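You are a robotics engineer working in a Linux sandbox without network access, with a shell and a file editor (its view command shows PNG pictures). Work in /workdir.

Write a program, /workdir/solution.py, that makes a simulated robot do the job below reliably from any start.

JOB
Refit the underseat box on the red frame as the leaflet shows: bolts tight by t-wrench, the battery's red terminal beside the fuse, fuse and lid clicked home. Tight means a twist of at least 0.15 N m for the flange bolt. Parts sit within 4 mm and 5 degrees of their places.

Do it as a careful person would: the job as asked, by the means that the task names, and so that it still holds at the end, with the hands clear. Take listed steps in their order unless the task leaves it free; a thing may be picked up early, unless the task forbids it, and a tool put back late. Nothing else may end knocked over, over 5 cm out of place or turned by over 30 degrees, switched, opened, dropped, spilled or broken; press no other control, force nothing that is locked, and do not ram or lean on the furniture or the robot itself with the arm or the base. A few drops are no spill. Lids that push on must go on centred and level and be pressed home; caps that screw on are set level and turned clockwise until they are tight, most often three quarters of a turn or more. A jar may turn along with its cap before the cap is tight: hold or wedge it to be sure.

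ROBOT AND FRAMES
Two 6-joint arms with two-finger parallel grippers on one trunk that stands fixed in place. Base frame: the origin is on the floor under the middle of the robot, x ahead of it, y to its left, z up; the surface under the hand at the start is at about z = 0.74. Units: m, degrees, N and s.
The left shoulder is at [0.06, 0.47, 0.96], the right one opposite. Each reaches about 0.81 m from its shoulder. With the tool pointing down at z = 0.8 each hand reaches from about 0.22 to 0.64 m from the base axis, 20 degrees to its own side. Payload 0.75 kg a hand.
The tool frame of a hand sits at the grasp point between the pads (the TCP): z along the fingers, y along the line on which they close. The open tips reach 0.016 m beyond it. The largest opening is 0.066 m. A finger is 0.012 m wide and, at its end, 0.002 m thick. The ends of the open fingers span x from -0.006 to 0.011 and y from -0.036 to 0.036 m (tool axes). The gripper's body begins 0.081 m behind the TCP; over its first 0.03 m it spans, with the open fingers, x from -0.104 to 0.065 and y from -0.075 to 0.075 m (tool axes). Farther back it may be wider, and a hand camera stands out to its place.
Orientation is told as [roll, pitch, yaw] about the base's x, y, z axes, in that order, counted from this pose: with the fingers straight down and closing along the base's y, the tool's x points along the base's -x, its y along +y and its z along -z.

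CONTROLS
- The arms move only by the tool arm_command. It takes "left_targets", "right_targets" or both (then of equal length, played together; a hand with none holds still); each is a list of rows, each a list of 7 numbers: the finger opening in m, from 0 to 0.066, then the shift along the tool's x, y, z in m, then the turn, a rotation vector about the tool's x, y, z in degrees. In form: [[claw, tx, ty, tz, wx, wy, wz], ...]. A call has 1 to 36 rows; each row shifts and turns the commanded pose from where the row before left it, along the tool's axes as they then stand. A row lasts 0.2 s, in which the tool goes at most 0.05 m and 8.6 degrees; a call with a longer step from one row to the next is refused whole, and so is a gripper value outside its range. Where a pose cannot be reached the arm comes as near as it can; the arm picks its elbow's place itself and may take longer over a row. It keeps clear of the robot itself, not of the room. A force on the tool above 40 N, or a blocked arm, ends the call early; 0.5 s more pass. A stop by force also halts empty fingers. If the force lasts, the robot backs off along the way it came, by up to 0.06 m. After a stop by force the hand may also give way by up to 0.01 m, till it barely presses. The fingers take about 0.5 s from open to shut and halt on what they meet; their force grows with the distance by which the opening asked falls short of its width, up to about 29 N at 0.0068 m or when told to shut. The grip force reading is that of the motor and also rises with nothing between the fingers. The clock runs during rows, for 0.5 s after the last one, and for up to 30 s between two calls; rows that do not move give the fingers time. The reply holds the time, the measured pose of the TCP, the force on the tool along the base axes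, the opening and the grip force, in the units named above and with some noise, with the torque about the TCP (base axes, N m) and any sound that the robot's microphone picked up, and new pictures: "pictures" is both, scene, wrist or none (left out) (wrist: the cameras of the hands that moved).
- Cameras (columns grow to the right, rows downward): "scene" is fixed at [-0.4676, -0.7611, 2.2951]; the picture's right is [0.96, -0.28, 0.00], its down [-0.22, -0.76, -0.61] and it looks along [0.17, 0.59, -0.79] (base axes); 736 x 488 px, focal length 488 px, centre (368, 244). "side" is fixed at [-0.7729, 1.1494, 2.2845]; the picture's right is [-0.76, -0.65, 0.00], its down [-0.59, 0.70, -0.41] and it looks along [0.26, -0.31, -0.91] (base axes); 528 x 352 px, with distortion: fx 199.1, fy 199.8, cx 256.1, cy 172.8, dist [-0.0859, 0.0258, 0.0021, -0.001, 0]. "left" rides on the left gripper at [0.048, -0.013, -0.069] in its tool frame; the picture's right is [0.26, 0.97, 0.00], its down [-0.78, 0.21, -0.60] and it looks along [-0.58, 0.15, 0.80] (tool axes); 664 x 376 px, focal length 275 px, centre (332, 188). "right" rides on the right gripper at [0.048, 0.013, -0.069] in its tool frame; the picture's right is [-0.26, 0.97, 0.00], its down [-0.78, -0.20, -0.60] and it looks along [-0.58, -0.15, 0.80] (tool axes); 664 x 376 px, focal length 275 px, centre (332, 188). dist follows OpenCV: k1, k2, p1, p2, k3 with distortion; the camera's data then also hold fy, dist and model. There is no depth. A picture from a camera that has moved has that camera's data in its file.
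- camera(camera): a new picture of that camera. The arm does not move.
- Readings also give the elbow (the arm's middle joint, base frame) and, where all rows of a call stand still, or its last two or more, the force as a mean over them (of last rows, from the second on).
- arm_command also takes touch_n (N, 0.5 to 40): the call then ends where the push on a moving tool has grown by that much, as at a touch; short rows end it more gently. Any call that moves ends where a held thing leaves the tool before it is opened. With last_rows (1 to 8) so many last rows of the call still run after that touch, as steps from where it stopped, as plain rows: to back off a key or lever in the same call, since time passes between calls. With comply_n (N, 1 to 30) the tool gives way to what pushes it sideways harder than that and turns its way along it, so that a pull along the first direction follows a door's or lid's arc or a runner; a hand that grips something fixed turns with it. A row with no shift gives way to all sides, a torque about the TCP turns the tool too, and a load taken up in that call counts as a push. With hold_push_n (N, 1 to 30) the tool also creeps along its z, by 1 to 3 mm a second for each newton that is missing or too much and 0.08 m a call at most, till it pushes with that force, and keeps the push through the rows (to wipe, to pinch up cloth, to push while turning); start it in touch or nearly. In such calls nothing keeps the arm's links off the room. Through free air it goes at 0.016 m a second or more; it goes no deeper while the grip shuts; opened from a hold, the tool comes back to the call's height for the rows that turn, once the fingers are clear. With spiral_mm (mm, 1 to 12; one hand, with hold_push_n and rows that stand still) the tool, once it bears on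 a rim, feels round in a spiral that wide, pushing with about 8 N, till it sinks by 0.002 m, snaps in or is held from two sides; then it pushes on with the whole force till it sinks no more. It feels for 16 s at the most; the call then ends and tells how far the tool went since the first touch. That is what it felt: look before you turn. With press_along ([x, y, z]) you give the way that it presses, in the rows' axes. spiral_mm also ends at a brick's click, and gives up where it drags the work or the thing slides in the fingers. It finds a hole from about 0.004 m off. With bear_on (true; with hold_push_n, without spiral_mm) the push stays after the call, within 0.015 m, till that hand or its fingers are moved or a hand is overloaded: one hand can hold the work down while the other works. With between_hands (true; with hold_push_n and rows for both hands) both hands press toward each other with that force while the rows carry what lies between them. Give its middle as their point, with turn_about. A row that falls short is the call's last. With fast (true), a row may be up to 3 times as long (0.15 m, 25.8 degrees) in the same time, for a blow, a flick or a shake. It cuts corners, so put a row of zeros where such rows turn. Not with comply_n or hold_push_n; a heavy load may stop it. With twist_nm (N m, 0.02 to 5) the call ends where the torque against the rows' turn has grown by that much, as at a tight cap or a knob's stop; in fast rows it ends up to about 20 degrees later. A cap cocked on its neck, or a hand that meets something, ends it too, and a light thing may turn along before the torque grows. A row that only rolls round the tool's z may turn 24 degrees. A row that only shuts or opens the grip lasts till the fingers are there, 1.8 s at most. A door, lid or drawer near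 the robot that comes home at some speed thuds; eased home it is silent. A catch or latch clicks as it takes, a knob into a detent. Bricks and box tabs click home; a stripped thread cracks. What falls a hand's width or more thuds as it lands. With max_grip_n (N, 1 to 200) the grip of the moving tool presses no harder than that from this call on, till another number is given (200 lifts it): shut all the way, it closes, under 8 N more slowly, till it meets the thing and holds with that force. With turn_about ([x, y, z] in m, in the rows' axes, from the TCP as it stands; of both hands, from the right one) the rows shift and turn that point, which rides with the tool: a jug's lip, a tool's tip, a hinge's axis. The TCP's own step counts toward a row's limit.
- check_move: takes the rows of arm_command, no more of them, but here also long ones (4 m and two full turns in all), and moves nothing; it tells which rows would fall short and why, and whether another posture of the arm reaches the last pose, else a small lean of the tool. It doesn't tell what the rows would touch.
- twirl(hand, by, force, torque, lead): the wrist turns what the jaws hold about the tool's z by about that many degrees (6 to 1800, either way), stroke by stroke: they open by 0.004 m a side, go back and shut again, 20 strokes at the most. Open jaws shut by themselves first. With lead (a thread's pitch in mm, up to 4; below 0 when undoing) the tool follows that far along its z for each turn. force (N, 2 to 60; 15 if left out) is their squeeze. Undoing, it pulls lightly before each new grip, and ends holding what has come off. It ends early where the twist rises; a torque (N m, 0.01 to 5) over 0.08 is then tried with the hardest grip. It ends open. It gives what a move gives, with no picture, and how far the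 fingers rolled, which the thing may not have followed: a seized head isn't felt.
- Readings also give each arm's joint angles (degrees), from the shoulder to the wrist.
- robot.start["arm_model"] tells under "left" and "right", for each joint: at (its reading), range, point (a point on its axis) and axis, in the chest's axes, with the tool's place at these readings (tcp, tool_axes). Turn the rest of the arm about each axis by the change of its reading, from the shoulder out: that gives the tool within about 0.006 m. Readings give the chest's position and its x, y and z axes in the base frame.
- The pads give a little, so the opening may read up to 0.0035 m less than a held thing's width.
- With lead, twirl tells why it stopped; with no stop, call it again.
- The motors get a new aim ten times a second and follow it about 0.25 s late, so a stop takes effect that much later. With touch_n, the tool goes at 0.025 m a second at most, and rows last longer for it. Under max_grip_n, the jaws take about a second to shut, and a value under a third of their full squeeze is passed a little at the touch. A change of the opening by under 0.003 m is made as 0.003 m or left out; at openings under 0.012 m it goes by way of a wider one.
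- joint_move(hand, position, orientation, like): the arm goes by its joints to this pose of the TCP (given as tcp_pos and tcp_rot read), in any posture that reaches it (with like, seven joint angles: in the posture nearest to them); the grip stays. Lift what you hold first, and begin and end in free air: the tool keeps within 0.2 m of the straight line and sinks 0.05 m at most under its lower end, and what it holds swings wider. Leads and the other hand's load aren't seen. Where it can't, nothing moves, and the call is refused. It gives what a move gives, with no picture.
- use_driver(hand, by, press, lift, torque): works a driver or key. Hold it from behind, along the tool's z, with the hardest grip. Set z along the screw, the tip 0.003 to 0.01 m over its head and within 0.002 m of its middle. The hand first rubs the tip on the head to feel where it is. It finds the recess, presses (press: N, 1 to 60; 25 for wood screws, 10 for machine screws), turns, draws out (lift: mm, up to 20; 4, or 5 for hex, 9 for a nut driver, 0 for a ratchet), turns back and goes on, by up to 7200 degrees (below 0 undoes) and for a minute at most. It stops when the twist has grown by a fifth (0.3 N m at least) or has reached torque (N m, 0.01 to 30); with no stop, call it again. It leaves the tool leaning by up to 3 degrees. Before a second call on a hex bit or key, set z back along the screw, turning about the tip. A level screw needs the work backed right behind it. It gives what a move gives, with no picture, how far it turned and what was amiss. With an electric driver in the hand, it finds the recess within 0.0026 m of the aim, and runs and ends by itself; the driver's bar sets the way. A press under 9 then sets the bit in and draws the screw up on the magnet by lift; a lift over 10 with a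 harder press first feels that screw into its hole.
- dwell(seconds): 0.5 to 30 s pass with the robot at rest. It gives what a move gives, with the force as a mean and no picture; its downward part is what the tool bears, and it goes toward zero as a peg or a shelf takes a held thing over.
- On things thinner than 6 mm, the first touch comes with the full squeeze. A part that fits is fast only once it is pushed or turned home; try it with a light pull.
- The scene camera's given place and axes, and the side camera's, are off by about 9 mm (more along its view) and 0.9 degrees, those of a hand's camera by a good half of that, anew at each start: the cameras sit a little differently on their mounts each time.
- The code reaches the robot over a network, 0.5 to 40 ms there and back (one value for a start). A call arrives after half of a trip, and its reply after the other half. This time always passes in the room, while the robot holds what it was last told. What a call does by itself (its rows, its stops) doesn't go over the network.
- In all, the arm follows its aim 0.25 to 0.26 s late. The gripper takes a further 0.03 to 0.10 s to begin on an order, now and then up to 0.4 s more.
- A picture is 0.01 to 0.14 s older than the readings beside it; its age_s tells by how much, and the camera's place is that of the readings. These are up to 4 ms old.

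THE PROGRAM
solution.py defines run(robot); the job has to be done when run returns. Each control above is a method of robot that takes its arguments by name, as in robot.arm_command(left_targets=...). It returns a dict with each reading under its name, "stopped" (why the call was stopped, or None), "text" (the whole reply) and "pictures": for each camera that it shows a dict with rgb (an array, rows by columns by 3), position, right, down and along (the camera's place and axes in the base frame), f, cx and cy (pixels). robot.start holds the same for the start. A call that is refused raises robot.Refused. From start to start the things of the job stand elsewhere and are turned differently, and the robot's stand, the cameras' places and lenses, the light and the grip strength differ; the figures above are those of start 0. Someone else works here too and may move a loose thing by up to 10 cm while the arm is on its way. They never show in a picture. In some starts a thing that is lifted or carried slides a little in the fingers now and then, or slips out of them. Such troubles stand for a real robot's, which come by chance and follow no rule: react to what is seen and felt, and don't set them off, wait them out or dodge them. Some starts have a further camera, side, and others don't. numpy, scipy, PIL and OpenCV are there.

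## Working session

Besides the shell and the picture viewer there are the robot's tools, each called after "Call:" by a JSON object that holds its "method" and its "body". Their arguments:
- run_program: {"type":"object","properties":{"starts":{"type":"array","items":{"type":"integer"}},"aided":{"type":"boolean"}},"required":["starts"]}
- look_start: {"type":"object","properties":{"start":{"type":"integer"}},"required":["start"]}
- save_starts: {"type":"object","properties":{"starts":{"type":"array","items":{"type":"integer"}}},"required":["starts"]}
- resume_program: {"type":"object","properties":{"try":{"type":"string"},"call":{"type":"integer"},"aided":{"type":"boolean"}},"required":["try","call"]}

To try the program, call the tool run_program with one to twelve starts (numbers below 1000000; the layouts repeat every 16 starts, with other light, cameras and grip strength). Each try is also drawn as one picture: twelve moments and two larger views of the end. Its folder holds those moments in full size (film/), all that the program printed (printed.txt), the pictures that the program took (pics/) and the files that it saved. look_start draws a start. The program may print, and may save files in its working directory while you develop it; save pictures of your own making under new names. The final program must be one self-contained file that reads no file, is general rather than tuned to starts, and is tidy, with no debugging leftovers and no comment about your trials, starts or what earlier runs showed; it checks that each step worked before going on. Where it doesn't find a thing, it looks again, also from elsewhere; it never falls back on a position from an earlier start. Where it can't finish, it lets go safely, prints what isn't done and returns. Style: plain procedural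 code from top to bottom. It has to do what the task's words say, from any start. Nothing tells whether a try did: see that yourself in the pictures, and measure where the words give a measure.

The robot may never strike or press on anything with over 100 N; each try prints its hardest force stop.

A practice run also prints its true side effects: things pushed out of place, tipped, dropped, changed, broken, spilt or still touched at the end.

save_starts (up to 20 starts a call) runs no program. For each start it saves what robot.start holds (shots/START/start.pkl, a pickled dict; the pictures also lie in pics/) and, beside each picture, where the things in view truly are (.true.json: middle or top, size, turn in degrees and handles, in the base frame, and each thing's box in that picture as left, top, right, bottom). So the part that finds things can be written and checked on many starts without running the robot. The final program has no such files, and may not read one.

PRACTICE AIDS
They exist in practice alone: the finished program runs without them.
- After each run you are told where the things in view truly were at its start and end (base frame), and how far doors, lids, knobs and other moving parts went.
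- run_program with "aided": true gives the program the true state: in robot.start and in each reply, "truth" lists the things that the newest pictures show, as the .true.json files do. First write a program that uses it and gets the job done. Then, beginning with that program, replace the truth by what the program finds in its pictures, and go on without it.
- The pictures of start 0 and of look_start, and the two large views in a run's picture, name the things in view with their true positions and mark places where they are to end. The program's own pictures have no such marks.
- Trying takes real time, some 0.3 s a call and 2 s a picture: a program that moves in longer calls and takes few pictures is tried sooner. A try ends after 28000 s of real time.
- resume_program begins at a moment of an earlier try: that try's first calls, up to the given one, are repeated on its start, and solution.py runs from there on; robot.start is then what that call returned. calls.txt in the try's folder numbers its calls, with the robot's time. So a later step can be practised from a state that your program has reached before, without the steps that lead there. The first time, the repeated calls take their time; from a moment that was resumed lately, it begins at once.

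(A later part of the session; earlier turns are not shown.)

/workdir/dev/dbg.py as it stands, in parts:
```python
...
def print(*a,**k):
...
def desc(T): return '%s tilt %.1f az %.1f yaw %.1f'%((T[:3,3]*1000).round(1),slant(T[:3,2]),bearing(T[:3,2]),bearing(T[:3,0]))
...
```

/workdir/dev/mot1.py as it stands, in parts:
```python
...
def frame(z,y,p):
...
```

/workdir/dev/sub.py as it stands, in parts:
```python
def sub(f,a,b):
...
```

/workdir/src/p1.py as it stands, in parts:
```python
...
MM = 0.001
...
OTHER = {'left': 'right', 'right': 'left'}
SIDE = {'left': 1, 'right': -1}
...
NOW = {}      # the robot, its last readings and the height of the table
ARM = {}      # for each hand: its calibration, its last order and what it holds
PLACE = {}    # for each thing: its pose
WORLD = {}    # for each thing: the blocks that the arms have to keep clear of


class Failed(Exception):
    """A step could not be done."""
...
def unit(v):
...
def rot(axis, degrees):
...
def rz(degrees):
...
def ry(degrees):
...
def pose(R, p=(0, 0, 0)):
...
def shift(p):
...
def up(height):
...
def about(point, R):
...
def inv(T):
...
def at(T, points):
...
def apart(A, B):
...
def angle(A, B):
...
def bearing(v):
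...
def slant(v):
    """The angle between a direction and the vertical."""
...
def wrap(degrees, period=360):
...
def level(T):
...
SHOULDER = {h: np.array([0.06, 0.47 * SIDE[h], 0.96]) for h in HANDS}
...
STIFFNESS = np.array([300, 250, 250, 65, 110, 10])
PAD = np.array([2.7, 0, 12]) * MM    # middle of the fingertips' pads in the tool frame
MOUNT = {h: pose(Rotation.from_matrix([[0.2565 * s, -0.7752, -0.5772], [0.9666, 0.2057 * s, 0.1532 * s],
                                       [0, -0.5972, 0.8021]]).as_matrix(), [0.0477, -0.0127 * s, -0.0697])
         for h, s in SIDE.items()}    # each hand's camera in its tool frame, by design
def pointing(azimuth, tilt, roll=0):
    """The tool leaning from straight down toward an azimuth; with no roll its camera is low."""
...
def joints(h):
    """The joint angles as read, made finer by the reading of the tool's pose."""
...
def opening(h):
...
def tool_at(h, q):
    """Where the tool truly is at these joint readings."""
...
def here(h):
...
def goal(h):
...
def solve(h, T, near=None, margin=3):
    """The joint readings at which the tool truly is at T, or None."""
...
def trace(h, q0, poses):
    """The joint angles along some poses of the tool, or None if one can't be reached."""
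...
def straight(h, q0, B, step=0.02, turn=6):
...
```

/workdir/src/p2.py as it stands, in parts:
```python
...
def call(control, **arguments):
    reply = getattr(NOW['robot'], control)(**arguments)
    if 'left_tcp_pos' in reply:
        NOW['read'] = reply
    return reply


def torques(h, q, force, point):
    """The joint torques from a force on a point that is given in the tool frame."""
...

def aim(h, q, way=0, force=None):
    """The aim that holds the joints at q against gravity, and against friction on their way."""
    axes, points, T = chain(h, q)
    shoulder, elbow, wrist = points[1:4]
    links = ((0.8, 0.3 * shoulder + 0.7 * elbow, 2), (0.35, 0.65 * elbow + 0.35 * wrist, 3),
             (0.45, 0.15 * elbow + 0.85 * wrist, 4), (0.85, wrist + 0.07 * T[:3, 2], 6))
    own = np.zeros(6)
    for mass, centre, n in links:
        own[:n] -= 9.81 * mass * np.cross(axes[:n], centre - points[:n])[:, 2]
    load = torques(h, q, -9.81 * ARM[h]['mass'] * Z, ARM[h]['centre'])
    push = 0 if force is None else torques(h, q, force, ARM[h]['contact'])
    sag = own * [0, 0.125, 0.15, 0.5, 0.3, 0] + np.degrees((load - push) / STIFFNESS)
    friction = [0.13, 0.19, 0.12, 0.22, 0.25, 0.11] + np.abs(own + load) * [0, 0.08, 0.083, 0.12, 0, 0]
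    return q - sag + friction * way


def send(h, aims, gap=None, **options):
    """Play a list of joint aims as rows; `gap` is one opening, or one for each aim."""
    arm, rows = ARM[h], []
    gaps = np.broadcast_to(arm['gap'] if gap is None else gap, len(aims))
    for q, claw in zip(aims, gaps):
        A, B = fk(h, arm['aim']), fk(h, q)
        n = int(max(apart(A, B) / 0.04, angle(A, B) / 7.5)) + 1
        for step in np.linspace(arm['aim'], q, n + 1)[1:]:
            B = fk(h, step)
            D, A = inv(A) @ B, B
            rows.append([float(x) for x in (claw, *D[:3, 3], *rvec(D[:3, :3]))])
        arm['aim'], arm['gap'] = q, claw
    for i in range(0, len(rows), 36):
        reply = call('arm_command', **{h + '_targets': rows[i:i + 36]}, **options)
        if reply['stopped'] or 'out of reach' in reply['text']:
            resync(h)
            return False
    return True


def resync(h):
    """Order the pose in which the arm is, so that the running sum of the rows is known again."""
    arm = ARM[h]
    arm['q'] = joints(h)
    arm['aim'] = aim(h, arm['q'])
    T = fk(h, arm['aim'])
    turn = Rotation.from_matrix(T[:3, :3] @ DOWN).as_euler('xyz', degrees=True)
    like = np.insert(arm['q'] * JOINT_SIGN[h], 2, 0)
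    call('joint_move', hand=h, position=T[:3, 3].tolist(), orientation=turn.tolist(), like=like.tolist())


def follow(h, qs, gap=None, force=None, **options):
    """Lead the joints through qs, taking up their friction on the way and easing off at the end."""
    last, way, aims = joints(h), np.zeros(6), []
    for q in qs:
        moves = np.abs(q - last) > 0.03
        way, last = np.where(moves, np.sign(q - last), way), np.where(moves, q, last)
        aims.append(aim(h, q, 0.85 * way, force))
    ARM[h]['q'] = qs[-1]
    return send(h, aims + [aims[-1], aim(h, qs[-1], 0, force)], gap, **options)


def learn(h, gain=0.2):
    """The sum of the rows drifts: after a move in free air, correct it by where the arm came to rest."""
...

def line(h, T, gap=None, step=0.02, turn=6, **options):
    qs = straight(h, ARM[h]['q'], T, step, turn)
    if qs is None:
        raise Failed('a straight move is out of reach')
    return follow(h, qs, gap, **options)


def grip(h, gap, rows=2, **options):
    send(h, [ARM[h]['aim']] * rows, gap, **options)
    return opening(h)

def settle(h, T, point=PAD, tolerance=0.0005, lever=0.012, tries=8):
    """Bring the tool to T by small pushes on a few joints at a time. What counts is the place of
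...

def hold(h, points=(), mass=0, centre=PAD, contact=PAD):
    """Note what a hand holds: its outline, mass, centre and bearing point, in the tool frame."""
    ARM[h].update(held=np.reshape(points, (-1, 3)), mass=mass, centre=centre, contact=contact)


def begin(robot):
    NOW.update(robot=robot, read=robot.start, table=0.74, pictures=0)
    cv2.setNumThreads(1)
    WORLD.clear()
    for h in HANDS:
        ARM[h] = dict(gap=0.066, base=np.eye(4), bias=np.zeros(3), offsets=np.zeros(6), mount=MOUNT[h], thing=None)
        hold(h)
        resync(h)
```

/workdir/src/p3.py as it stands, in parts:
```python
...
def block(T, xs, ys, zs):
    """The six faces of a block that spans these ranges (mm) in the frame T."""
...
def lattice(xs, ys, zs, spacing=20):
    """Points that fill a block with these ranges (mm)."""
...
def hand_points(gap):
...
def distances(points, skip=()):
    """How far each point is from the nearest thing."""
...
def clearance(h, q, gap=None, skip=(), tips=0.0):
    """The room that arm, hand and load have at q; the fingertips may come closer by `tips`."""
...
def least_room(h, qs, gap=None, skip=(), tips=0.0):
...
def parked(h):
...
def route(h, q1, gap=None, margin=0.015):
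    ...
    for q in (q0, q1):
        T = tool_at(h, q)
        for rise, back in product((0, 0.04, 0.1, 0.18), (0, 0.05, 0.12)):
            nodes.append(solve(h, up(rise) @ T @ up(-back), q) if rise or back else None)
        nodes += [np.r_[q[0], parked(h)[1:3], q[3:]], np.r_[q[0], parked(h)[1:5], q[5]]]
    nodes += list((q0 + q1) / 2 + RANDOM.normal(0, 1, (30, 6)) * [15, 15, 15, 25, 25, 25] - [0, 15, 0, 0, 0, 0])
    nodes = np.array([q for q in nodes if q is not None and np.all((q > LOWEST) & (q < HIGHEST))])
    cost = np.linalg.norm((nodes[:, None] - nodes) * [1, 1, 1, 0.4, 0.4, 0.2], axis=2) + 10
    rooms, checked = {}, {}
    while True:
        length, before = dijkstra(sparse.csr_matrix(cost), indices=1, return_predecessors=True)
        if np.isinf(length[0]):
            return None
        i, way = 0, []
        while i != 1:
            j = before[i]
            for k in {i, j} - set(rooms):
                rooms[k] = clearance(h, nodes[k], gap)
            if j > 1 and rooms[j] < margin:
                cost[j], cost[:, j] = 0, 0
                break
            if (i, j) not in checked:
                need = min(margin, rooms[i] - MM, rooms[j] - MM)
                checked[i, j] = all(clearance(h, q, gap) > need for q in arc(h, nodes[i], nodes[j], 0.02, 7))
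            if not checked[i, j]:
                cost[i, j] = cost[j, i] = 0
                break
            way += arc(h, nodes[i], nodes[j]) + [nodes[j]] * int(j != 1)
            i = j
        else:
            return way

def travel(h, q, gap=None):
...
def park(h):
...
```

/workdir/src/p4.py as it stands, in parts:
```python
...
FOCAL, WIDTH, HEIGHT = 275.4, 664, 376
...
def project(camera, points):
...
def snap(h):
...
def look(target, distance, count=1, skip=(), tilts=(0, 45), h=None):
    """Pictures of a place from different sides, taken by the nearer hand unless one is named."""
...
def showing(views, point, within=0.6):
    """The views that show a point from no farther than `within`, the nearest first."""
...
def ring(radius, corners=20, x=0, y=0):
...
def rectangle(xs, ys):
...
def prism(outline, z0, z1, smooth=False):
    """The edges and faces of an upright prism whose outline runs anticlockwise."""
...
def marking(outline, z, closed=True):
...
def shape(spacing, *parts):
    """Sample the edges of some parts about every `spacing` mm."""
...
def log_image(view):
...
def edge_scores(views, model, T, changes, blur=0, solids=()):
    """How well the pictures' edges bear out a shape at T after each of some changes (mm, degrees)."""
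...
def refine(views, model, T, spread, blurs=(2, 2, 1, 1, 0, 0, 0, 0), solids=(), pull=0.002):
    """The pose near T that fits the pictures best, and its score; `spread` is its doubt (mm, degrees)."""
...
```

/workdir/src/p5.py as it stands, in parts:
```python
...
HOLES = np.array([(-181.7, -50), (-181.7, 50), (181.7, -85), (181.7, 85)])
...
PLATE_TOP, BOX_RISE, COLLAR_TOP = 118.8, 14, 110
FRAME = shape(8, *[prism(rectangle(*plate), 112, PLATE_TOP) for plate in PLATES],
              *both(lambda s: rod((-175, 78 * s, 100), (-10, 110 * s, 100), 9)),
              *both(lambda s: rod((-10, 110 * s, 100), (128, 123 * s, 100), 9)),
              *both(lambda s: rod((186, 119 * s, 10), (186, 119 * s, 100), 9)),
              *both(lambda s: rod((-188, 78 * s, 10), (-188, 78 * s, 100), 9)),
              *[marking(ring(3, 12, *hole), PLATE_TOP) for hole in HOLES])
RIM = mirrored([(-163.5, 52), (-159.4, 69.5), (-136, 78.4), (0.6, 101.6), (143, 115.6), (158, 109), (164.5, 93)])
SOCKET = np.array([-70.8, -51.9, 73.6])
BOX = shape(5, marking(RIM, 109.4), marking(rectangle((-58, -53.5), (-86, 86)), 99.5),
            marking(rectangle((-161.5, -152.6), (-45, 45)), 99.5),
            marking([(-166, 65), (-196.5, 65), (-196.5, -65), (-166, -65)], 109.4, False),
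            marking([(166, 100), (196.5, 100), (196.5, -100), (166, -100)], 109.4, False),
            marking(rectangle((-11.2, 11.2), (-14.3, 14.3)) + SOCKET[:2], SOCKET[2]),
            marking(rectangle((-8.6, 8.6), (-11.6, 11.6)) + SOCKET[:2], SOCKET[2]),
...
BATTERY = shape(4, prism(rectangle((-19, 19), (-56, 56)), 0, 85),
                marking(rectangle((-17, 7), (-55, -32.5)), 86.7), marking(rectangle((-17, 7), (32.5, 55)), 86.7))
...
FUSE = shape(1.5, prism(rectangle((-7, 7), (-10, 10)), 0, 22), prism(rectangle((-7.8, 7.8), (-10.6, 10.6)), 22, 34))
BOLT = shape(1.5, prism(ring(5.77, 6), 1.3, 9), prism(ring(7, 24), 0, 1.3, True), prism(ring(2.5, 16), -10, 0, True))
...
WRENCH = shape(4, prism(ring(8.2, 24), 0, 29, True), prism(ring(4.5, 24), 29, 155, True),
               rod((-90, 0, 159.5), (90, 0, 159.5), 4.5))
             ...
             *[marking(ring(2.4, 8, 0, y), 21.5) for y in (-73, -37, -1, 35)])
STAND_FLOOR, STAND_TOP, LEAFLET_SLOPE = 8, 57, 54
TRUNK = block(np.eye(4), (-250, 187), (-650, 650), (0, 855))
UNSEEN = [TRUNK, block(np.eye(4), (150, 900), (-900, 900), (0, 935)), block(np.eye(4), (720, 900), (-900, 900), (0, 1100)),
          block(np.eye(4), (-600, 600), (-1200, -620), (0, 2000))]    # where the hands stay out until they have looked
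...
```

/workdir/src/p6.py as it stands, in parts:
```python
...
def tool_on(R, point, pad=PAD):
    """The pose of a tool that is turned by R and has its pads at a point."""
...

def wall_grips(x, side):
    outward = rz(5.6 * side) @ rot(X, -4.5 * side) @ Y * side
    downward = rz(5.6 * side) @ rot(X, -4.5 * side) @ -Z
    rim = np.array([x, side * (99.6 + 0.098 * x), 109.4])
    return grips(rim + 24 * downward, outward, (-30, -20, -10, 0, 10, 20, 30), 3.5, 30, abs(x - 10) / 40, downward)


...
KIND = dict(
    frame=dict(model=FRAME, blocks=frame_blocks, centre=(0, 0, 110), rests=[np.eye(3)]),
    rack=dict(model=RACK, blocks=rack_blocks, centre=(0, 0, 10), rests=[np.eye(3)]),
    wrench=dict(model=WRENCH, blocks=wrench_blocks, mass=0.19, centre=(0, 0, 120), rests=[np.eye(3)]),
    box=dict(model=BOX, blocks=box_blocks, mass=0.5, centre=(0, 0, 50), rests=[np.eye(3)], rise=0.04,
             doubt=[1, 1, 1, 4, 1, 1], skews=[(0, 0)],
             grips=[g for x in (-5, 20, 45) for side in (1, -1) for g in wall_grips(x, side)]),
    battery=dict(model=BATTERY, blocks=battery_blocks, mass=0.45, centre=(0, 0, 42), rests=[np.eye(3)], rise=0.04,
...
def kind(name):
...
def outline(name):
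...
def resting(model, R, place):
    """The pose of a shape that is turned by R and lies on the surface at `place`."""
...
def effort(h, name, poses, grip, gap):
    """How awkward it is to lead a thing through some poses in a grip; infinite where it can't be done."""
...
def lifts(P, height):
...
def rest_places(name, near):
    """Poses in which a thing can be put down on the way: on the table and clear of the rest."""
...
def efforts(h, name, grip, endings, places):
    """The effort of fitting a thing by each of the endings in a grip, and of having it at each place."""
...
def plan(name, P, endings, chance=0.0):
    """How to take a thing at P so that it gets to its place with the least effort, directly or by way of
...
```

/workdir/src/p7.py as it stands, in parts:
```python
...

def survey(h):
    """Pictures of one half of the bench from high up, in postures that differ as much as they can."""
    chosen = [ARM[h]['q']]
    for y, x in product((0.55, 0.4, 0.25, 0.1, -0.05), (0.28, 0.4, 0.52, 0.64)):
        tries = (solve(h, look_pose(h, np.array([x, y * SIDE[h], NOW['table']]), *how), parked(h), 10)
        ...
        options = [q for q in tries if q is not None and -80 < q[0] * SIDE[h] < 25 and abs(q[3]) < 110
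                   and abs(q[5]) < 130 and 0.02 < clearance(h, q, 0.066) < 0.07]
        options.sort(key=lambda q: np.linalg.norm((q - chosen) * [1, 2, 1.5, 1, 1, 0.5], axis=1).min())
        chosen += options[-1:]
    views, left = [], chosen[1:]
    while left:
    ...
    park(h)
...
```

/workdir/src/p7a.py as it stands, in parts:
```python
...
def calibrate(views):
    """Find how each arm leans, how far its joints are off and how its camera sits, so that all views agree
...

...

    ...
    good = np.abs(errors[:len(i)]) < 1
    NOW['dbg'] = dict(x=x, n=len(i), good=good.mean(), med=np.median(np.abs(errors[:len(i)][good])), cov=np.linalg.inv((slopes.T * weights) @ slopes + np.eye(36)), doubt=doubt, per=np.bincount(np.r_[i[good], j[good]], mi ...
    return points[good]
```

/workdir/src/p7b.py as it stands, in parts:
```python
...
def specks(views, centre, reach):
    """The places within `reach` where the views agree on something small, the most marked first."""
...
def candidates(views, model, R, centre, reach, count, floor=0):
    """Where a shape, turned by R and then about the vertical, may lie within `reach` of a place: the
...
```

```bash
cd /workdir; cp -r src tmp/src_bak1; python - <<'E'
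exec(open('/workdir/dev/sub.py').read())
sub('src/p2.py',"""        NOW['read'] = reply
    return reply""","""        NOW['read'] = reply
    NOW['clicks'] += any(word in str(reply.get('heard')) for word in ('snap', 'click'))
    return reply""")
sub('src/p2.py','''    """Play a list of joint aims as rows; `gap` is one opening, or one for each aim."""
    arm, rows = ARM[h], []
    gaps = np.broadcast_to(arm['gap'] if gap is None else gap, len(aims))
    for q, claw in zip(aims, gaps):
''','''    """Play a list of joint aims as rows, and tell if they ran to their end."""
    arm, rows = ARM[h], []
    arm['gap'] = arm['gap'] if gap is None else gap
    for q in aims:
''')
sub('src/p2.py',"(claw, *D[:3, 3]","(arm['gap'], *D[:3, 3]")
sub('src/p2.py',"arm['aim'], arm['gap'] = q, claw","arm['aim'] = q")
sub('src/p2.py',"""            resync(h)
            return False
""","""            resync(h)
            if reply['stopped'] and not options:
                raise Failed('the %s arm was %s' % (h, reply['stopped']))
            return False
""")
sub('src/p2.py',"""    call('joint_move', hand=h, position=T[:3, 3].tolist(), orientation=turn.tolist(), like=like.tolist())
""","""    try:
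        call('joint_move', hand=h, position=T[:3, 3].tolist(), orientation=turn.tolist(), like=like.tolist())
    except NOW['robot'].Refused:
        arm['aim'] = arm['q']
""")
sub('src/p2.py',"""def line(h, T, gap=None, step=0.02, turn=6, **options):
    qs = straight(h, ARM[h]['q'], T, step, turn)
    if qs is None:
        raise Failed('a straight move is out of reach')
    return follow(h, qs, gap, **options)


def grip(h, gap, rows=2, **options):
    send(h, [ARM[h]['aim']] * rows, gap, **options)
""","""def line(h, T, gap=None, step=0.02):
    qs = straight(h, ARM[h]['q'], T, step)
    if qs is None or not follow(h, qs, gap):
        raise Failed('a straight move is out of reach of the %s arm' % h)


def grip(h, gap):
    send(h, [ARM[h]['aim']] * 2, gap)
""")
sub('src/p2.py',"""    \"\"\"Note what a hand holds: its outline, mass, centre and bearing point, in the tool frame.\"\"\"
    ARM[h].update(held=np.reshape(points, (-1, 3)), mass=mass, centre=centre, contact=contact)""",
"""    \"\"\"Note what a hand holds: its outline, mass and centre, in the tool frame.\"\"\"
    ARM[h].update(thing=name, held=np.reshape(points, (-1, 3)), mass=mass, centre=centre)""")
sub('src/p2.py',"def hold(h, points=(), mass=0, centre=PAD, contact=PAD):","def hold(h, name=None, points=(), mass=0, centre=PAD):")
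sub('src/p2.py',"mount=MOUNT[h], thing=None)","mount=MOUNT[h])")
sub('src/p2.py',"pictures=0)","pictures=0, clicks=0, missed=[])")
sub('src/p2.py',"    WORLD.clear()\n","")
sub('src/p2.py',"def aim(h, q, way=0, force=None):","def aim(h, q, way=0):")
sub('src/p2.py',"    push = 0 if force is None else torques(h, q, force, ARM[h]['contact'])\n","")
sub('src/p2.py',"np.degrees((load - push) / STIFFNESS)","np.degrees(load / STIFFNESS)")
sub('src/p2.py',"def follow(h, qs, gap=None, force=None, **options):","def follow(h, qs, gap=None, **options):")
sub('src/p2.py',"aim(h, q, 0.85 * way, force)","aim(h, q, 0.85 * way)")
sub('src/p2.py',"aim(h, qs[-1], 0, force)","aim(h, qs[-1])")
# keep heavy things upright on the way
sub('src/p3.py',"""    rooms, checked = {}, {}
""","""    rooms, checked = {}, {}

    def room(q):
        tipped = ARM[h]['mass'] > 0.1 and slant((tool_at(h, q) @ ARM[h]['inside'])[:3, 2]) > lean
        return -1 if tipped else clearance(h, q, gap)

    lean = 25 + (slant((goal(h) @ ARM[h]['inside'])[:3, 2]) if ARM[h]['thing'] else 0)
""")
sub('src/p3.py',"rooms[k] = clearance(h, nodes[k], gap)","rooms[k] = room(nodes[k])")
sub('src/p3.py',"all(clearance(h, q, gap) > need for","all(room(q) > need for")
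sub('src/p5.py',"STAND_FLOOR, STAND_TOP, LEAFLET_SLOPE = 8, 57, 54\n","STAND_FLOOR, STAND_TOP, LEAFLET_SLOPE = 8, 57, 54\nSTAND = shape(3, prism(rectangle((-18, 18), (-18, 18)), 8, STAND_TOP), marking(ring(9.8, 24), STAND_TOP))\n")
sub('src/p6.py',"""    wrench=dict(""","""    stand=dict(model=STAND, blocks=stand_blocks, centre=(0, 0, STAND_TOP)),
    wrench=dict(""")
sub('src/p6.py',"centre=(0, 0, 110), rests=[np.eye(3)]),","centre=(0, 0, 110)),")
sub('src/p6.py',"centre=(0, 0, 10), rests=[np.eye(3)]),","centre=(0, 0, 10)),")
sub('src/p6.py','''def wall_grips(x, side):
    outward = rz(5.6 * side) @ rot(X, -4.5 * side) @ Y * side
    downward = rz(5.6 * side) @ rot(X, -4.5 * side) @ -Z
    rim = np.array([x, side * (99.6 + 0.098 * x), 109.4])
    return grips(rim + 24 * downward, outward, (-30, -20, -10, 0, 10, 20, 30), 3.5, 30, abs(x - 10) / 40, downward)
''','''def wall_grips(xs, depth):
    """Grips on the long walls of the box, `depth` under their rim."""
    found = []
    for x, side in product(xs, (1, -1)):
        y, beyond = np.interp([x, x + 1], *RIM[:len(RIM) // 2].T) * -1
        R = rz(bearing([1, beyond - y]) * side) @ rot(X, -4.5 * side)
        point = np.array([x, side * (y - 2), 109.4]) - depth * R[:, 2]
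        found += grips(point, R[:, 1] * side, range(-30, 31, 10), 3.5, 30, abs(x - np.mean(xs)) / 40, -R[:, 2])
    return found
''')
sub('src/p6.py',"""doubt=[1, 1, 1, 4, 1, 1], skews=[(0, 0)],
             grips=[g for x in (-5, 20, 45) for side in (1, -1) for g in wall_grips(x, side)]),""","""doubt=[1, 1, 1, 4, 1, 1], skews=[(0, 0)], grips=wall_grips((-12, 14, 40), 24)),""")
sub('src/p7a.py',[l for l in open('/workdir/src/p7a.py') if "NOW['dbg']" in l][0],"")
E
cat > src/p7c.py <<'E'


BOLTS = ['bolt %d' % n for n in (1, 2, 3, 4)]
BENCH = np.array([0.52, 0]), np.array([0.28, 0.66])    # the middle and the half size of what the hands can reach
SURE = 0.27                                            # a large thing that fits with this score is there
LIKELY, CERTAIN = 0.36, 0.52                           # the same for the likeness of a small one
COLOURS = np.array([[1, 1, 1], [2, 0, -2], [-1, 2, -1]]).T * [1 / 3, 0.7, 0.7]


def put(name, P):
    """Note where a thing is."""
    PLACE[name] = P
    WORLD[name] = kind(name)['blocks'](P)


def middle(name, P=None):
    return at(PLACE[name] if P is None else P, np.array(kind(name)['centre']) * MM)


def floors(place):
    """The heights above the table of what a small thing may lie on around a place."""
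    heights = np.arange(30) * MM
    columns = [np.r_[xy, NOW['table'] + 0.5 * MM] + heights[:, None] * Z for xy in ring(6, 4) * MM + place[:2]]
    return {(heights + MM)[distances(c, BOLTS + ['fuse', 'astray']) < 0].max(initial=0) for c in columns}


def redness(views, points):
    colours = [cv2.remap(view['rgb'], np.float32(project(view['camera'], points))[None], None, cv2.INTER_LINEAR)
               for view in views]
    return np.mean(np.log(np.array(colours) + 25.0) @ [1, -0.5, -0.5])


def distinctness(view, model, T):
    """How much the colours within a shape's outline differ from all around it, and from those of wood."""
    pixels = np.clip(project(view['camera'], at(T, model['points'])), 0, [WIDTH - 1, HEIGHT - 1])
    corner = np.maximum(pixels.min(0) - 10, 0).astype(int)
    part = tuple(slice(a, int(b) + 10) for a, b in zip(corner, pixels.max(0)))[::-1]
    free, image = view['free'][part], log_image(dict(rgb=view['rgb'][part]))
    mask = np.zeros_like(free)
    for faces in model['solids']:
        own = (model['points'] @ faces[:, :3].T - faces[:, 3]).max(1) < 0.1 * MM
        cv2.fillConvexPoly(mask, cv2.convexHull(np.int32((pixels[own] - corner) * 8 + 0.5)), 1, shift=3)
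    away = cv2.distanceTransform(1 - mask, cv2.DIST_L2, 3)
    inside, around = image[cv2.erode(mask, np.ones((3, 3))) * free > 0], image[(away > 2.5) & (away < 8)]
    if min(len(inside), len(around)) < 10:
        return 0
    gaps = np.percentile(cdist(inside[::len(inside) // 300 + 1] @ COLOURS, around @ COLOURS), 3, axis=1)
    return 0.5 * np.mean(gaps / (gaps + 0.08)) - 0.3 * max(0, np.percentile(inside @ [1, 0, -1], 75))


def likeness(name, views, T):
    """The pose near T of the fuse or a bolt, and how well its edges and colours bear it out."""
    model = kind(name)['model']
    T, score = refine(views, model, T, [1, 1, 0.7, 3, 3, 6], (1.3, 1, 1, 0, 0, 0))
    return T, score + sum(distinctness(view, model, T) for view in views) / max(len(views), 1)


def fit_small(name, views, place):
    """The pose and likeness of a bolt or fuse that lies, in whatever way, close to a place."""
    K, views = kind(name), showing(views, place)[:3]
    grid = np.pad(lattice((-11, 11), (-11, 11), (0, 0), 1.4) / MM, ((0, 0), (0, 3)))
    found = []
    for R, floor in product(K['lies'], floors(place)):
        for yaw in range(0, 360 if abs(R[2, 2]) < 0.9 else 180, 18):
            T = resting(K['model'], rz(yaw) @ R, np.r_[place[:2], NOW['table'] + floor])
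            scores = edge_scores(views, K['model'], T, grid, 1.3)[0]
            found.append((scores.max(), shift(grid[scores.argmax(), :3] * MM) @ T))
    found.sort(key=lambda fit: -fit[0])
    P, score = max((likeness(name, views, T) for _, T in found[:8]), key=lambda fit: fit[1])
    centre = middle(name, P)
    misses = sum(np.linalg.norm(centre - other) < 0.008 for other in NOW['missed'])
    taken = distances(centre[None], ('table', 'astray', name))[0] < 0.002
    return P, 0 if taken or misses > 2 else score


def fit_large(name, views, P):
    """The pose of a thing that stands at about P, or there the other way round, and its score."""
    views, spread = showing(views, middle(name, P))[:6], [2.5, 2.5, 1, 0.3, 0.3, 1.5]
    P, score = max((refine(views, kind(name)['model'], P @ pose(rz(turn)), spread) for turn in (0, 180)),
                   key=lambda fit: fit[1])
    if name == 'battery' and views:
        pad = lattice((-16, 6), (34, 54), (86.7, 86.7), 4)
        if redness(views, at(P, pad)) > redness(views, at(P, pad * [1, -1, 1])):
            P, score = refine(views, BATTERY, P @ pose(rz(180)), spread)
    return P, score


def find_large(name, views, centre, reach):
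    """Find a thing in the views within `reach` of a place; tells if it is there."""
    floor = STAND_FLOOR * MM * (name == 'wrench')
    fits = [fit_large(name, views, P) for P in candidates(views, kind(name)['model'], np.eye(3), centre, reach, 3, floor)]
    P, score = max(fits, key=lambda fit: fit[1], default=(None, 0))
    print('   found', name, P is not None and desc(P), round(score, 2))  # DBG
    if score > SURE:
        put(name, P)
    return score > SURE


def find_small(names, views, centre, reach):
    """Look closer at each place where the views hint at the fuse or a bolt, until these are all found."""
    if names == ['fuse']:
        places = [middle('fuse', P) for P in candidates(views, FUSE, ry(87), centre, reach, 15, 0.003)]
    else:
        places = specks(views, centre, reach)[:int(20 + 60 * np.max(reach))]
    close, tried, fits = [], [], []
    for place in places:
        if sum(score > CERTAIN for _, score in fits) == len(names):
            break
        covered = distances(place + np.outer([0, 0.02], Z), ('table', 'rack', 'astray')).min() < 0.003
        if covered or any(np.linalg.norm(place - other) < 0.007 for other in tried):
            continue
        tried.append(place)
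        if len(showing(close, place, 0.26)) < 2:
            close = close[-20:] + look(place, 0.19, 2, ('astray',), (0, 35))
        P, score = fit_small(names[0], close, place)
        print('   speck', names[0], (place * 1000).round(), desc(P), round(score, 2), NOW['is'](names[0], P))  # DBG
        same = [fit for fit in fits if np.linalg.norm(middle(names[0], fit[0]) - middle(names[0], P)) < 0.011]
        if score > max([LIKELY] + [fit[1] for fit in same]):
            fits = [fit for fit in fits if not any(fit is other for other in same)] + [(P, score)]
    for name, (P, _) in zip(names, sorted(fits, key=lambda fit: -fit[1])):
        put(name, P)
    return len(fits) >= len(names)


def map_room(marks):
    """From the marks of the survey: the free part of the bench, the leaning leaflet and the room's side."""
    R = rz(wrap(bearing(PLACE['frame'][:3, 0]), 90))
    bench = marks[np.abs(marks[:, 2] - NOW['table']) < 0.002] @ R
    low, high = np.percentile(bench, (0.3, 99.7), axis=0) / MM
    NOW['spots'] = lattice((low[0] + 25, high[0] - 25), (low[1] + 25, high[1] - 25), [NOW['table'] / MM] * 2, 15) @ R.T
    side = min(-620, low[1] - 70, at(PLACE['box'], outline('box'))[:, 1].min() / MM - 70)
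    WORLD['room'] = [TRUNK, block(np.eye(4), (-600, 600), (-1200, side), (0, 2000))]
    heights = marks[:, 2] - NOW['table']
    raised = marks[(heights > 0.025) & (heights < 0.13) & (distances(marks, ('table',)) > 0.02)] - Z * NOW['table']
    best = (0,)
    for yaw in np.arange(-40, 40, 0.5):
        T = pose(rz(yaw) @ ry(-LEAFLET_SLOPE), Z * NOW['table'])
        local = raised @ T[:3, :3]
        for depth in local[::len(local) // 100 + 1, 2]:
            flat = local[np.abs(local[:, 2] - depth) < 0.003]
            best = max(best, (len(flat), T, flat), key=lambda b: b[0])
    if best[0] > 7:
        (_, right, front), (_, left, _) = np.percentile(best[2], (2, 98), axis=0) / MM
        foot = -front / np.tan(np.radians(LEAFLET_SLOPE))
        WORLD['room'].append(block(best[1], (foot, foot + 335), (min(right, left - 450), max(left, right + 450)),
                                   (front - 200, front + 6)))


def explore():
    """Calibrate the arms and find everything."""
    WORLD.clear()
    PLACE.clear()
    WORLD['room'] = UNSEEN
    views = survey()
    marks = calibrate(views)
    for name in ('frame', 'box', 'battery', 'lid', 'rack', 'wrench'):
        if not find_large(name, views, *BENCH):
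            raise Failed('the %s was not found' % name)
    stand = pose(rz(bearing(PLACE['rack'][:3, 0])), np.r_[PLACE['wrench'][:2, 3], NOW['table']])
    put('stand', stand)
    map_room(marks)
    find_small(['fuse'], views, *BENCH)
    find_small(BOLTS, views, *BENCH)


def seek(name):
    """Find a thing that isn't where it was: around that place, else anywhere on the bench."""
    def find(views, centre, reach):
        return find_small([name], views, centre, reach) if 'lies' in kind(name) else find_large(name, views, centre, reach)

    WORLD.pop(name, None)
    if name in PLACE:
        centre = np.r_[middle(name)[:2], NOW['table']]
        size = np.linalg.norm(outline(name) - np.array(kind(name)['centre']) * MM, axis=1).max() / MM
        WORLD['astray'] = [block(shift(centre), *[(-size - 100, size + 100)] * 2, (0, min(2 * size, 120)))]
    found = name in PLACE and find(look(centre, 0.3, 6, list(WORLD), (0, 30)), centre, 0.14) or find(survey(), *BENCH)
    WORLD.pop('astray', None)
    if not found:
        raise Failed('the %s was not found' % name)


def in_place(name, views):
    """Tell if the views show a thing about where it is believed to be, and note where exactly."""
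    if 'lies' in kind(name):
        P, score = fit_small(name, views, middle(name))
    else:
        P, score = refine(showing(views, middle(name)), kind(name)['model'], PLACE[name], [3, 3, 0.5, 0.2, 0.2, 2.5])
    print('   see', name, desc(P), round(score, 2), NOW['is'](name, P))  # DBG
    there = score > (LIKELY if 'lies' in kind(name) else SURE)
    if there:
        put(name, P)
    return there


def locate(name):
    """Look where a thing is now, and also its large neighbours: someone may have moved them."""
    for attempt in range(3):
        if name in WORLD:
            views = look(middle(name), 0.16 if 'lies' in kind(name) else 0.22, 2, (name,))
            if in_place(name, views):
                break
        seek(name)
    else:
        raise Failed('the %s was not found' % name)
    for other in ('battery', 'lid'):
        if other != name and other not in FITTED and np.linalg.norm((middle(other) - middle(name))[:2]) < 0.27:
            if not (other in WORLD and (in_place(other, showing(views, middle(other), 0.3))
                                        or in_place(other, look(middle(other), 0.25, 2, (other,))))):
                seek(other)
E
cat > src/p8.py <<'E'


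# ------------------------------------------------------ taking and putting

def lowest(h, T, gap, name, most=0.003):
    """The tool's pose T, raised just enough for the fingers to stay off what is around."""
    poses = [up(z) @ T for z in np.arange(0, most + 1e-6, 0.0005)]
    return max(poses, key=lambda U: min(distances(at(U, hand_points(gap)), (name,)).min(), 0.0005))


def go_above(h, T, height, gap=None):
    """Travel to a place above T, in the posture that also reaches T."""
    travel(h, solve(h, up(height) @ T, solve(h, T, parked(h), 1.5), 1.5), gap)


def pinch(h, T, gap):
    """Lower the tool to T with the fingers open by `gap`, shut them and give their opening."""
    line(h, up(0.008) @ T, gap, step=0.008)
    learn(h)
    settle(h, up(0.008) @ T, tolerance=0.0007, tries=4)
    line(h, T, step=0.003)
    settle(h, T, tolerance=0.001, tries=2)
    return grip(h, 0)


def carry(h, name, I):
    """Note that a hand holds a thing, whose pose in the tool frame is I."""
    K = kind(name)
    hold(h, name, at(I, outline(name)), K['mass'], at(I, np.array(K['centre']) * MM))
    ARM[h]['inside'] = I
    WORLD.pop(name, None)


def held(h):
    """The pose of the thing in a hand."""
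    return here(h) @ ARM[h]['inside']


def check_hold(h):
    """Make sure that a hand still holds its thing, and see how it sits between the fingers."""
    name, how = ARM[h]['thing'], ARM[h]['grip']
    if abs(opening(h) - how['width']) > 0.0015 + 0.2 * how['width'] or opening(h) < 0.001:
        raise Failed('the %s is not well in the hand' % name)
    if how['seats']:
        view = dict(snap(h), camera=ARM[h]['mount'])
        I, score = refine([view], kind(name).get('held', kind(name)['model']), ARM[h]['inside'], kind(name)['doubt'])
        print('   hold', name, desc(inv(ARM[h]['inside']) @ I), round(score, 2), opening(h), NOW['is'](name, here(h) @ I))  # DBG
        if score > 0.15:
            carry(h, name, I)


def take(h, name, how, T):
    """Pick a thing up from where it is known to be, with the tool at T."""
    K, P = kind(name), PLACE[name]
    q = solve(h, up(K['rise']) @ T, solve(h, T, parked(h)), 1.5)
    travel(h, q, next((gap for gap in (0.066, 0.045) if clearance(h, q, gap) > 0.006), how['gap']))
    seen, score = refine([snap(h)], K['model'], P, [1.2, 1.2, 0.3, 0.3, 0.3, K['doubt'][5]], pull=0.005)
    print('   pre', name, h, desc(T), ((seen - P)[:3, 3] * 1000).round(1), round(score, 2), NOW['is'](name, seen))  # DBG
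    if score < 0.1:
        raise Failed('the %s is not where it was' % name)
    T = seen @ inv(P) @ T
    put(name, seen)
    if pinch(h, lowest(h, T, how['gap'], name), how['gap']) < 0.001:
        NOW['missed'].append(middle(name))
        raise Failed('the fingers missed the %s' % name)
    ARM[h]['grip'] = how
    carry(h, name, shift((inv(here(h)) @ T)[:3, 3] * [1, 0, 1]) @ inv(how['tool']))
    line(h, up(K['rise']) @ T, step=0.008)
    check_hold(h)


def let_go(h, gap, rise):
    """Open the fingers and raise the hand."""
    hold(h)
    follow(h, [joints(h)], gap)
    line(h, up(rise) @ goal(h), step=0.008)


def put_down(h, P):
    name, gap = ARM[h]['thing'], ARM[h]['grip']['gap']
    T, rise = lowest(h, P @ inv(ARM[h]['inside']), gap, name), kind(name)['rise']
    print('   put down', name, desc(P))  # DBG
    go_above(h, T, rise)
    line(h, T, step=0.005)
    put(name, P)
    let_go(h, gap, rise)


def ways_on(h, endings, places, left):
    """The effort of each way to go on with the thing in a hand: as it is seen to sit there, else as it was meant to."""
    name, how = ARM[h]['thing'], ARM[h]['grip']
    for tool in (inv(ARM[h]['inside']), how['tool']):
        costs = efforts(h, name, dict(how, tool=tool), endings, places) + left
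        if np.isfinite(costs.min(initial=np.inf)):
            return costs
    raise Failed('there is no place for the %s' % name)


def fetch(name, endings):
    """Bring a thing above its place, in a grip in which it can be fitted there; gives the hand and the
    ending that it can take. With no endings, the thing is put aside."""
    for leg in range(6):
        locate(name)
        h, how, T, places, left = plan(name, PLACE[name], endings, NOW['chance'])
        park(OTHER[h])
        take(h, name, how, T)
        k = ways_on(h, endings, places, left).argmin()
        if k < len(endings):
            go_above(h, endings[k][0] @ inv(ARM[h]['inside']), (endings[k][-1] - endings[k][0])[2, 3])
            check_hold(h)
            return h, endings[k]
        put_down(h, places[k - len(endings)])
        if not endings:
            return None
    raise Failed('the %s could not be brought into a good grip' % name)


def enter(h, P, mouth, entry, play, lever, check):
    """Lower the held thing toward P and by `entry` into an opening whose mouth is `mouth` above P.
    Where it lands on the rim, try again beside that place. Gives the tool's pose that takes it on to P."""
    ahead = unit((P @ inv(ARM[h]['inside']))[:3, :3] @ (Z - X) * [1, 1, 0] + 1e-9)
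    beside = np.cross(Z, ahead)
    for a, b in sorted(product(range(-2, 3), repeat=2), key=lambda ab: np.hypot(ab[0], 1.1 * ab[1]))[:13]:
        I = ARM[h]['inside']
        T = shift((a * ahead + b * beside) * play) @ P @ inv(I)
        line(h, up(mouth + 0.004) @ T, step=0.008)
        learn(h)
        settle(h, up(mouth + 0.003) @ T, I[:3, 3], 0.3 * play + 0.0001, lever, 6)
        line(h, up(mouth - entry) @ T, step=0.003)
        print('   enter', a, b, desc(inv(P) @ held(h)), NOW['spy'](h))  # DBG
        if held(h)[2, 3] < P[2, 3] + mouth - 0.35 * entry:
            return shift((here(h) - T)[:3, 3] * [1, 1, 0]) @ T
        line(h, up(mouth + 0.008) @ T, step=0.004)
        check(h)
    raise Failed('the %s does not go in' % ARM[h]['thing'])
E
cat > src/p9.py <<'E'


# ------------------------------------------------------ the box and its parts

def hole(n):
    """The place where the n-th bolt's thread starts: midway between the middles of the hole and its collar."""
    thread, collar = (at(PLACE[name], np.r_[HOLES[n], z] * MM) for name, z in (('frame', PLATE_TOP), ('box', 104.8)))
    return (thread + collar) / 2


def see_box(x):
    """Look at the part of the box around x (mm), and note where the box and the frame are as seen from there."""
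    views = look(at(PLACE['box'], np.array([x, 0, 105]) * MM), 0.2, 3, ('box', 'frame', 'battery'), (0, 40))
    B, score = refine(views, BOX, PLACE['box'], [3, 3, 1.5, 0.5, 0.3, 0.7])
    if score < SURE:
        raise Failed('the box is not seen on the frame')
    put('box', B)
    F, other = refine(views, FRAME, PLACE['frame'], [1.2, 1.2, 0.7, 0.1, 0.1, 0.15], solids=WORLD['box'])
    print('   box', desc(B), round(score, 2), NOW['is']('box', B), 'frame', desc(F), round(other, 2), 'rel', desc(inv(F) @ B))  # DBG
    put('frame', F)


def fit_box():
    seat = level(PLACE['frame']) @ up(BOX_RISE * MM)
    WORLD['seat'] = [block(seat, (-225, 225), (-150, 150), (-20, 120))]
    for name in ['fuse'] + BOLTS:
        if name in WORLD and distances(middle(name)[None], ['table'] + [n for n in WORLD if n != 'seat'])[0] < 0:
            del WORLD['seat']
            fetch(name, [])
            WORLD['seat'] = [block(seat, (-225, 225), (-150, 150), (-20, 120))]
    del WORLD['seat']
    h, _ = fetch('box', [lifts(up(0.02) @ seat, 0.125)])
    T = seat @ inv(ARM[h]['inside'])
    line(h, up(0.03) @ T, step=0.008)
    settle(h, up(0.03) @ T, ARM[h]['centre'], 0.0015, 0.15, 4)
    line(h, up(0.006) @ T, step=0.004)
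    put('box', seat)
    let_go(h, 0.012, 0.06)
    FITTED.add('box')


def line_up_box():
    """Drag each end of the box by its wall until the collars are over the frame's holes."""
    good, end = set(), 1
    for attempt in range(12):
        see_box(170 * end)
        B, seat = PLACE['box'], PLACE['frame'] @ up(BOX_RISE * MM)
        collars = np.c_[HOLES[HOLES[:, 0] * end > 0], [COLLAR_TOP] * 2] * MM
        errors = at(seat, collars) - at(B, collars)
        print('   line up', end, (errors * 1000).round(1).tolist())  # DBG
        if np.abs(errors[:, 2]).max() > 0.003:
            raise Failed('the box does not sit on the frame')
        if np.linalg.norm(errors[:, :2], axis=1).max() < 0.001 + 0.0001 * attempt:
            good.add(end)
            if len(good) == 2:
                return
            end = -end
            continue
        options = [(effort(h, 'box', lifts(B, 0.03), how, 0.014), h, how)
                   for h in HANDS for how in wall_grips((105 * end, 120 * end), 4)]
        cost, h, how = min(options, key=lambda option: option[0])
        if np.isinf(cost):
            raise Failed('no hand reaches the end of the box')
        park(OTHER[h])
        T = B @ how['tool']
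        go_above(h, T, 0.03, 0.014)
        pinch(h, T, 0.014)
        slide = ((here(h) - T)[:3, 3] @ T[:3, 1]) * T[:3, 1]
        settle(h, shift((0.8 * errors.mean(0) - slide) * [1, 1, 0]) @ here(h), tolerance=0.0004, tries=5)
        let_go(h, 0.014, 0.03)
        good = set()
    raise Failed('the box could not be lined up with the holes')


def start_bolt(n):
    """Set a bolt into the n-th hole and give it a first turn with the fingers."""
    name = BOLTS[n]
    see_box(HOLES[n][0])
    seat = shift(hole(n) + 0.01 * Z)
    endings = [[up(z) @ seat @ pose(rz(yaw - turn)) for z, turn in ((0, 0), (0, 20), (0, 40), (0.03, 40), (0.03, 0))]
               for yaw in range(0, 360, 15)]
    h, way = fetch(name, endings)
    T = enter(h, way[0], 0.0052, 0.0065, 0.0012, 0.012, check_hold)
    foot = at(T, ARM[h]['inside'][:3, 3])
    qs = trace(h, ARM[h]['q'], [up(-0.003) @ about(foot, rz(-turn)) @ T for turn in range(5, 41, 5)])
    if qs is None or not follow(h, qs):
        raise Failed('the %s cannot be turned' % name)
    print('   turned', desc(inv(seat) @ held(h)), NOW['spy'](h))  # DBG
    put(name, seat)
    let_go(h, 0.022, 0.03)
    views = look(middle(name), 0.13, 2, (name, 'box'), (25, 60))
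    P, score = max((refine(views, BOLT, seat @ pose(rz(yaw)), [1, 1, 1, 3, 3, 8], solids=WORLD['box'])
                    for yaw in (0, 20, 40)), key=lambda fit: fit[1])
    print('   started', desc(inv(seat) @ P), round(score, 2), NOW['is'](name, P))  # DBG
    if score < 0.12 or slant(P[:3, 2]) > 8 or P[2, 3] > seat[2, 3] + 0.003:
        raise Failed('the %s does not stand in its hole' % name)
    put(name, pose(rz(bearing(P[:3, 0])), P[:3, 3]))
    FITTED.add(name)


def press_home(h, T, most):
    """Push the held thing down beyond T, a little more each time, until it is heard to click."""
    clicks = NOW['clicks']
    for depth in np.arange(0, most, 0.004):
        line(h, up(-depth) @ T, step=0.003)
        print('   press', depth, desc(held(h)), NOW['read'][h + '_wrist_force'])  # DBG
        if NOW['clicks'] > clicks:
            return
    raise Failed('the %s does not click home' % ARM[h]['thing'])


def fit_battery():
    """The battery's red terminal is at its low y, as is the fuse in the box."""
    see_box(-110)
    seat = PLACE['box'] @ shift(np.array([-111.9, 0, 4.4]) * MM)
    h, _ = fetch('battery', [lifts(up(0.015) @ seat, 0.1)])
    T = enter(h, seat, 0.0296, 0.006, 0.002, 0.04, check_hold)
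    low = next((z for z in (0.002, 0.005, 0.008, 0.012)
                if least_room(h, straight(h, ARM[h]['q'], up(z) @ T), 0.044, ('load',), 0.002) > 0.001), 0.015)
    line(h, up(low) @ T, step=0.004)
    print('   lowered', low, desc(inv(seat) @ held(h)), NOW['spy'](h))  # DBG
    put('battery', seat)
    let_go(h, 0.046, 0.05)
    views = look(middle('battery') + 0.045 * Z, 0.2, 2, ('box', 'battery'))
    P, score = refine(views, BATTERY, seat, [2, 2, 3, 2, 2, 2], solids=WORLD['box'])
    print('   fitted', desc(inv(seat) @ P), round(score, 2), NOW['is']('battery', P))  # DBG
    if score < 0.15 or apart(P, seat) > 0.004 or angle(P, seat) > 4:
        raise Failed('the battery does not sit in its well')
    FITTED.add('battery')


def fit_fuse():
    see_box(SOCKET[0])
    h, way = fetch('fuse', [lifts(PLACE['box'] @ pose(rz(yaw), (SOCKET - 14 * Z) * MM), 0.06) for yaw in (0, 180)])
    seat = up(-0.003) @ way[0]
    press_home(h, enter(h, seat, 0.014, 0.007, 0.0016, 0.015, check_hold), 0.028)
    put('fuse', seat)
    FITTED.add('fuse')
    let_go(h, 0.03, 0.06)


def fit_lid():
    see_box(-107)
    seat = PLACE['box'] @ shift(np.array([-107, 0, 99.5]) * MM)
    h, _ = fetch('lid', [lifts(seat, 0.04)])
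    I = ARM[h]['inside']
    line(h, up(0.014) @ seat @ inv(I), step=0.008)
    learn(h)
    settle(h, up(0.013) @ seat @ inv(I), I[:3, 3], 0.0005, 0.06)
    press_home(h, seat @ inv(I), 0.024)
    put('lid', seat)
    FITTED.add('lid')
    let_go(h, 0.026, 0.04)
E
cat > src/p9a.py <<'E'


# --------------------------------------------------------------- the wrench

SHAFT = {'left': (0.113, 0.0047), 'right': (0.083, 0.0047)}    # a grip's height up the shaft, and the shaft's tool z
BAR = 0.1595, 0.022                                            # the same for the grip along the bar
TWIST = 0.28                                                   # N m; a bolt is tight from 0.15 on


def beside(W, azimuth, height, depth):
    """The pose of a level tool that points along an azimuth and has the wrench at W between its fingers."""
    return W @ tool_on(pointing(azimuth - bearing(W[:3, 0]), 90), Z * height, np.array([PAD[0], 0, depth]))


def over(h, point, azimuth):
    """The tool's pose that holds the wrench upright on a point while it points along an azimuth."""
    T = inv(ARM[h]['inside'])
    return pose(rz(azimuth - bearing(T[:3, 2])), point) @ T


def sweep(h, point, *where):
    """The lowest and the highest azimuth between which a hand can swing round the wrench on a point."""
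    radial, ends = bearing(point - SHOULDER[h]), []
    for way in (-1, 1):
        q, reached = parked(h), 0
        for turn in range(0, 60, 3):
            q = solve(h, beside(shift(point), radial + way * turn, *where), q, 4)
            if q is None or clearance(h, q, 0.066, ('wrench', 'load', 'other arm')) < 0.004:
                break
            reached = turn
        ends.append(radial + way * reached)
    return ends


def swing(h, point, azimuth, gap=None, **options):
    """Turn the tool about the upright line through a point until it points along an azimuth."""
    T = goal(h)
    by = wrap(azimuth - bearing(T[:3, 2]))
    qs = trace(h, ARM[h]['q'], [about(point, rz(turn)) @ T for turn in np.linspace(0, by, int(abs(by) / 6) + 2)[1:]])
    if qs is None:
        raise Failed('the %s hand cannot swing the wrench' % h)
    return follow(h, qs, gap, **options)


def see_wrench(views, W, spread):
    """The wrench's pose near W, with its bar turned any way."""
    yaws = np.arange(-90, 90, 6)
    scores = [edge_scores(views, WRENCH, W @ pose(rz(yaw)), np.zeros((1, 6)), 3)[0][0] for yaw in yaws]
    W, score = max((refine(views, WRENCH, W @ pose(rz(yaw)), spread, (3, 2, 1, 1, 0, 0))
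                    for yaw in yaws[np.argsort(scores)[-3:]]), key=lambda fit: fit[1])
    print('   wrench', desc(W), round(score, 2), NOW['is']('wrench', W))  # DBG
    if score < 0.1:
        raise Failed('the wrench is not seen')
    return W


def check_wrench(h):
    """See with both hands' cameras how the wrench sits in one of them."""
    if not 0.004 < opening(h) < 0.012:
        raise Failed('the wrench is not in the hand')
    views = [snap(h)] + look(at(held(h), 0.08 * Z), 0.24, 1, (), (60, 95), OTHER[h])
    carry(h, 'wrench', inv(here(h)) @ see_wrench(views, held(h), [1.5, 1.5, 2, 1.5, 1.5, 4]))
    park(OTHER[h])


def grasp_shaft(h):
    """Shut the fingers, which are round the shaft, on the wrench."""
    if not 0.004 < grip(h, 0) < 0.012:
        raise Failed('the fingers missed the wrench')
    I = inv(here(h)) @ PLACE['wrench']
    shaft = at(I, SHAFT[h][0] * Z)
    carry(h, 'wrench', shift(-shaft[1] * Y) @ about(shaft, rz(wrap(180 - bearing(I[:3, 2])))) @ I)


def reach_wrench(h, azimuth):
    """Come to the upright wrench from the side, and take it by its shaft."""
    T = beside(PLACE['wrench'], azimuth, *SHAFT[h])
    travel(h, solve(h, T @ up(-0.06), solve(h, T, parked(h)), 1.5), 0.066)
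    put('wrench', see_wrench([snap(h)], PLACE['wrench'], [1, 1, 0.5, 0.5, 0.5, 4]))
    T = beside(PLACE['wrench'], azimuth, *SHAFT[h])
    line(h, T, 0.026, step=0.008)
    learn(h)
    settle(h, T, tolerance=0.001, lever=0.05, tries=4)
    grasp_shaft(h)


def leave_wrench(h):
    """Open the fingers and back away from the upright wrench."""
    put('wrench', held(h))
    hold(h)
    follow(h, [joints(h)], 0.026)
    line(h, goal(h) @ up(-0.06), step=0.01)


def best_azimuth(h, point):
    """The azimuth from which a hand best comes to the wrench on a point, and lifts it from there."""
    def cost(azimuth):
        T = beside(shift(point), azimuth, *SHAFT[h])
        q = solve(h, T, parked(h), 6)
        way = None if q is None else trace(h, q, [T @ up(-0.03), T @ up(-0.06), T @ up(-0.03), up(0.03) @ T, up(0.07) @ T])
        room = least_room(h, way, 0.066, ('wrench', 'load', 'other arm'))
        return abs(azimuth - radial) - 5000 * min(room, 0.02) + 3 * max(0, 30 - abs(0 if q is None else q[4]))

    radial = bearing(point - SHOULDER[h])
    return min(radial + np.arange(-100, 101, 10), key=cost)


def get_wrench(h):
    """Have the wrench in a hand: from where it stands, and by way of the other hand if that is nearer to it."""
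    if all(ARM[g]['thing'] != 'wrench' for g in HANDS):
        views = look(middle('wrench'), 0.22, 3, ('wrench',), (20, 70))
        put('wrench', see_wrench(views, PLACE['wrench'], [1.5, 1.5, 1, 1, 1, 4]))
        point = PLACE['wrench'][:3, 3]
        if apart(PLACE['stand'], PLACE['wrench']) < 0.02:
            put('stand', refine(views, STAND, PLACE['stand'], [1.5, 1.5, 0.5, 0, 0, 1], solids=WORLD['wrench'])[0])
            print('   stand', desc(PLACE['stand']))  # DBG
        g = 'left' if point[1] > 0 else 'right'
        reach_wrench(g, best_azimuth(g, point))
        line(g, up(0.07) @ goal(g), step=0.008)
    g = OTHER[h]
    if ARM[g]['thing'] == 'wrench':
        point = np.array([0.36, 0, PLACE['box'][2, 3] + 0.15])
        travel(g, solve(g, over(g, point, -65 * SIDE[g]), parked(g)))
        check_wrench(g)
        put('wrench', held(g))
        reach_wrench(h, -65 * SIDE[h])
        leave_wrench(g)
        del WORLD['wrench']
        park(g)


def engage(h, top, low, high):
    """Set the socket on the head of a bolt, and turn it until it sinks."""
    start = min(high, (low + high) / 2 + 40)
    for offset in [(0, 0), *ring(2, 4), *ring(3.2, 6)]:
        point = top + np.r_[offset, 0] * MM
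        T = over(h, point, start)
        line(h, up(0.005) @ T, step=0.008)
        learn(h)
        settle(h, up(0.004) @ T, ARM[h]['inside'][:3, 3], 0.0006, 0.03, 5)
        print('   hover', ((held(h)[:3, 3] - top) * 1000).round(1), NOW['spy'](h))  # DBG
        line(h, up(-0.008) @ T, step=0.003)
        swing(h, point, max(low, start - 80))
        print('   engage', ((held(h)[:3, 3] - top) * 1000).round(1), NOW['spy'](h))  # DBG
        if held(h)[2, 3] < top[2] - 0.0035:
            put('wrench', pose(rz(bearing(held(h)[:3, 0])), np.r_[top[:2], held(h)[2, 3]]))
            return hold(h)
        line(h, up(0.02) @ goal(h), step=0.005)
        swing(h, point, start)
    raise Failed('the wrench does not go onto the bolt')


def see_bar(h):
    """Open the hand wide and see how far the wrench on the bolt has been turned clockwise (0 to 180 degrees)."""
    grip(h, 0.066)
    before = PLACE['wrench']
    yaw = bearing(see_wrench([snap(h)], before, [1, 1, 1, 1, 1, 3])[:3, 0])
    put('wrench', pose(rz(yaw), before[:3, 3]))
    return (bearing(before[:3, 0]) - yaw + 25) % 180 - 25


def run_down(h, low, high):
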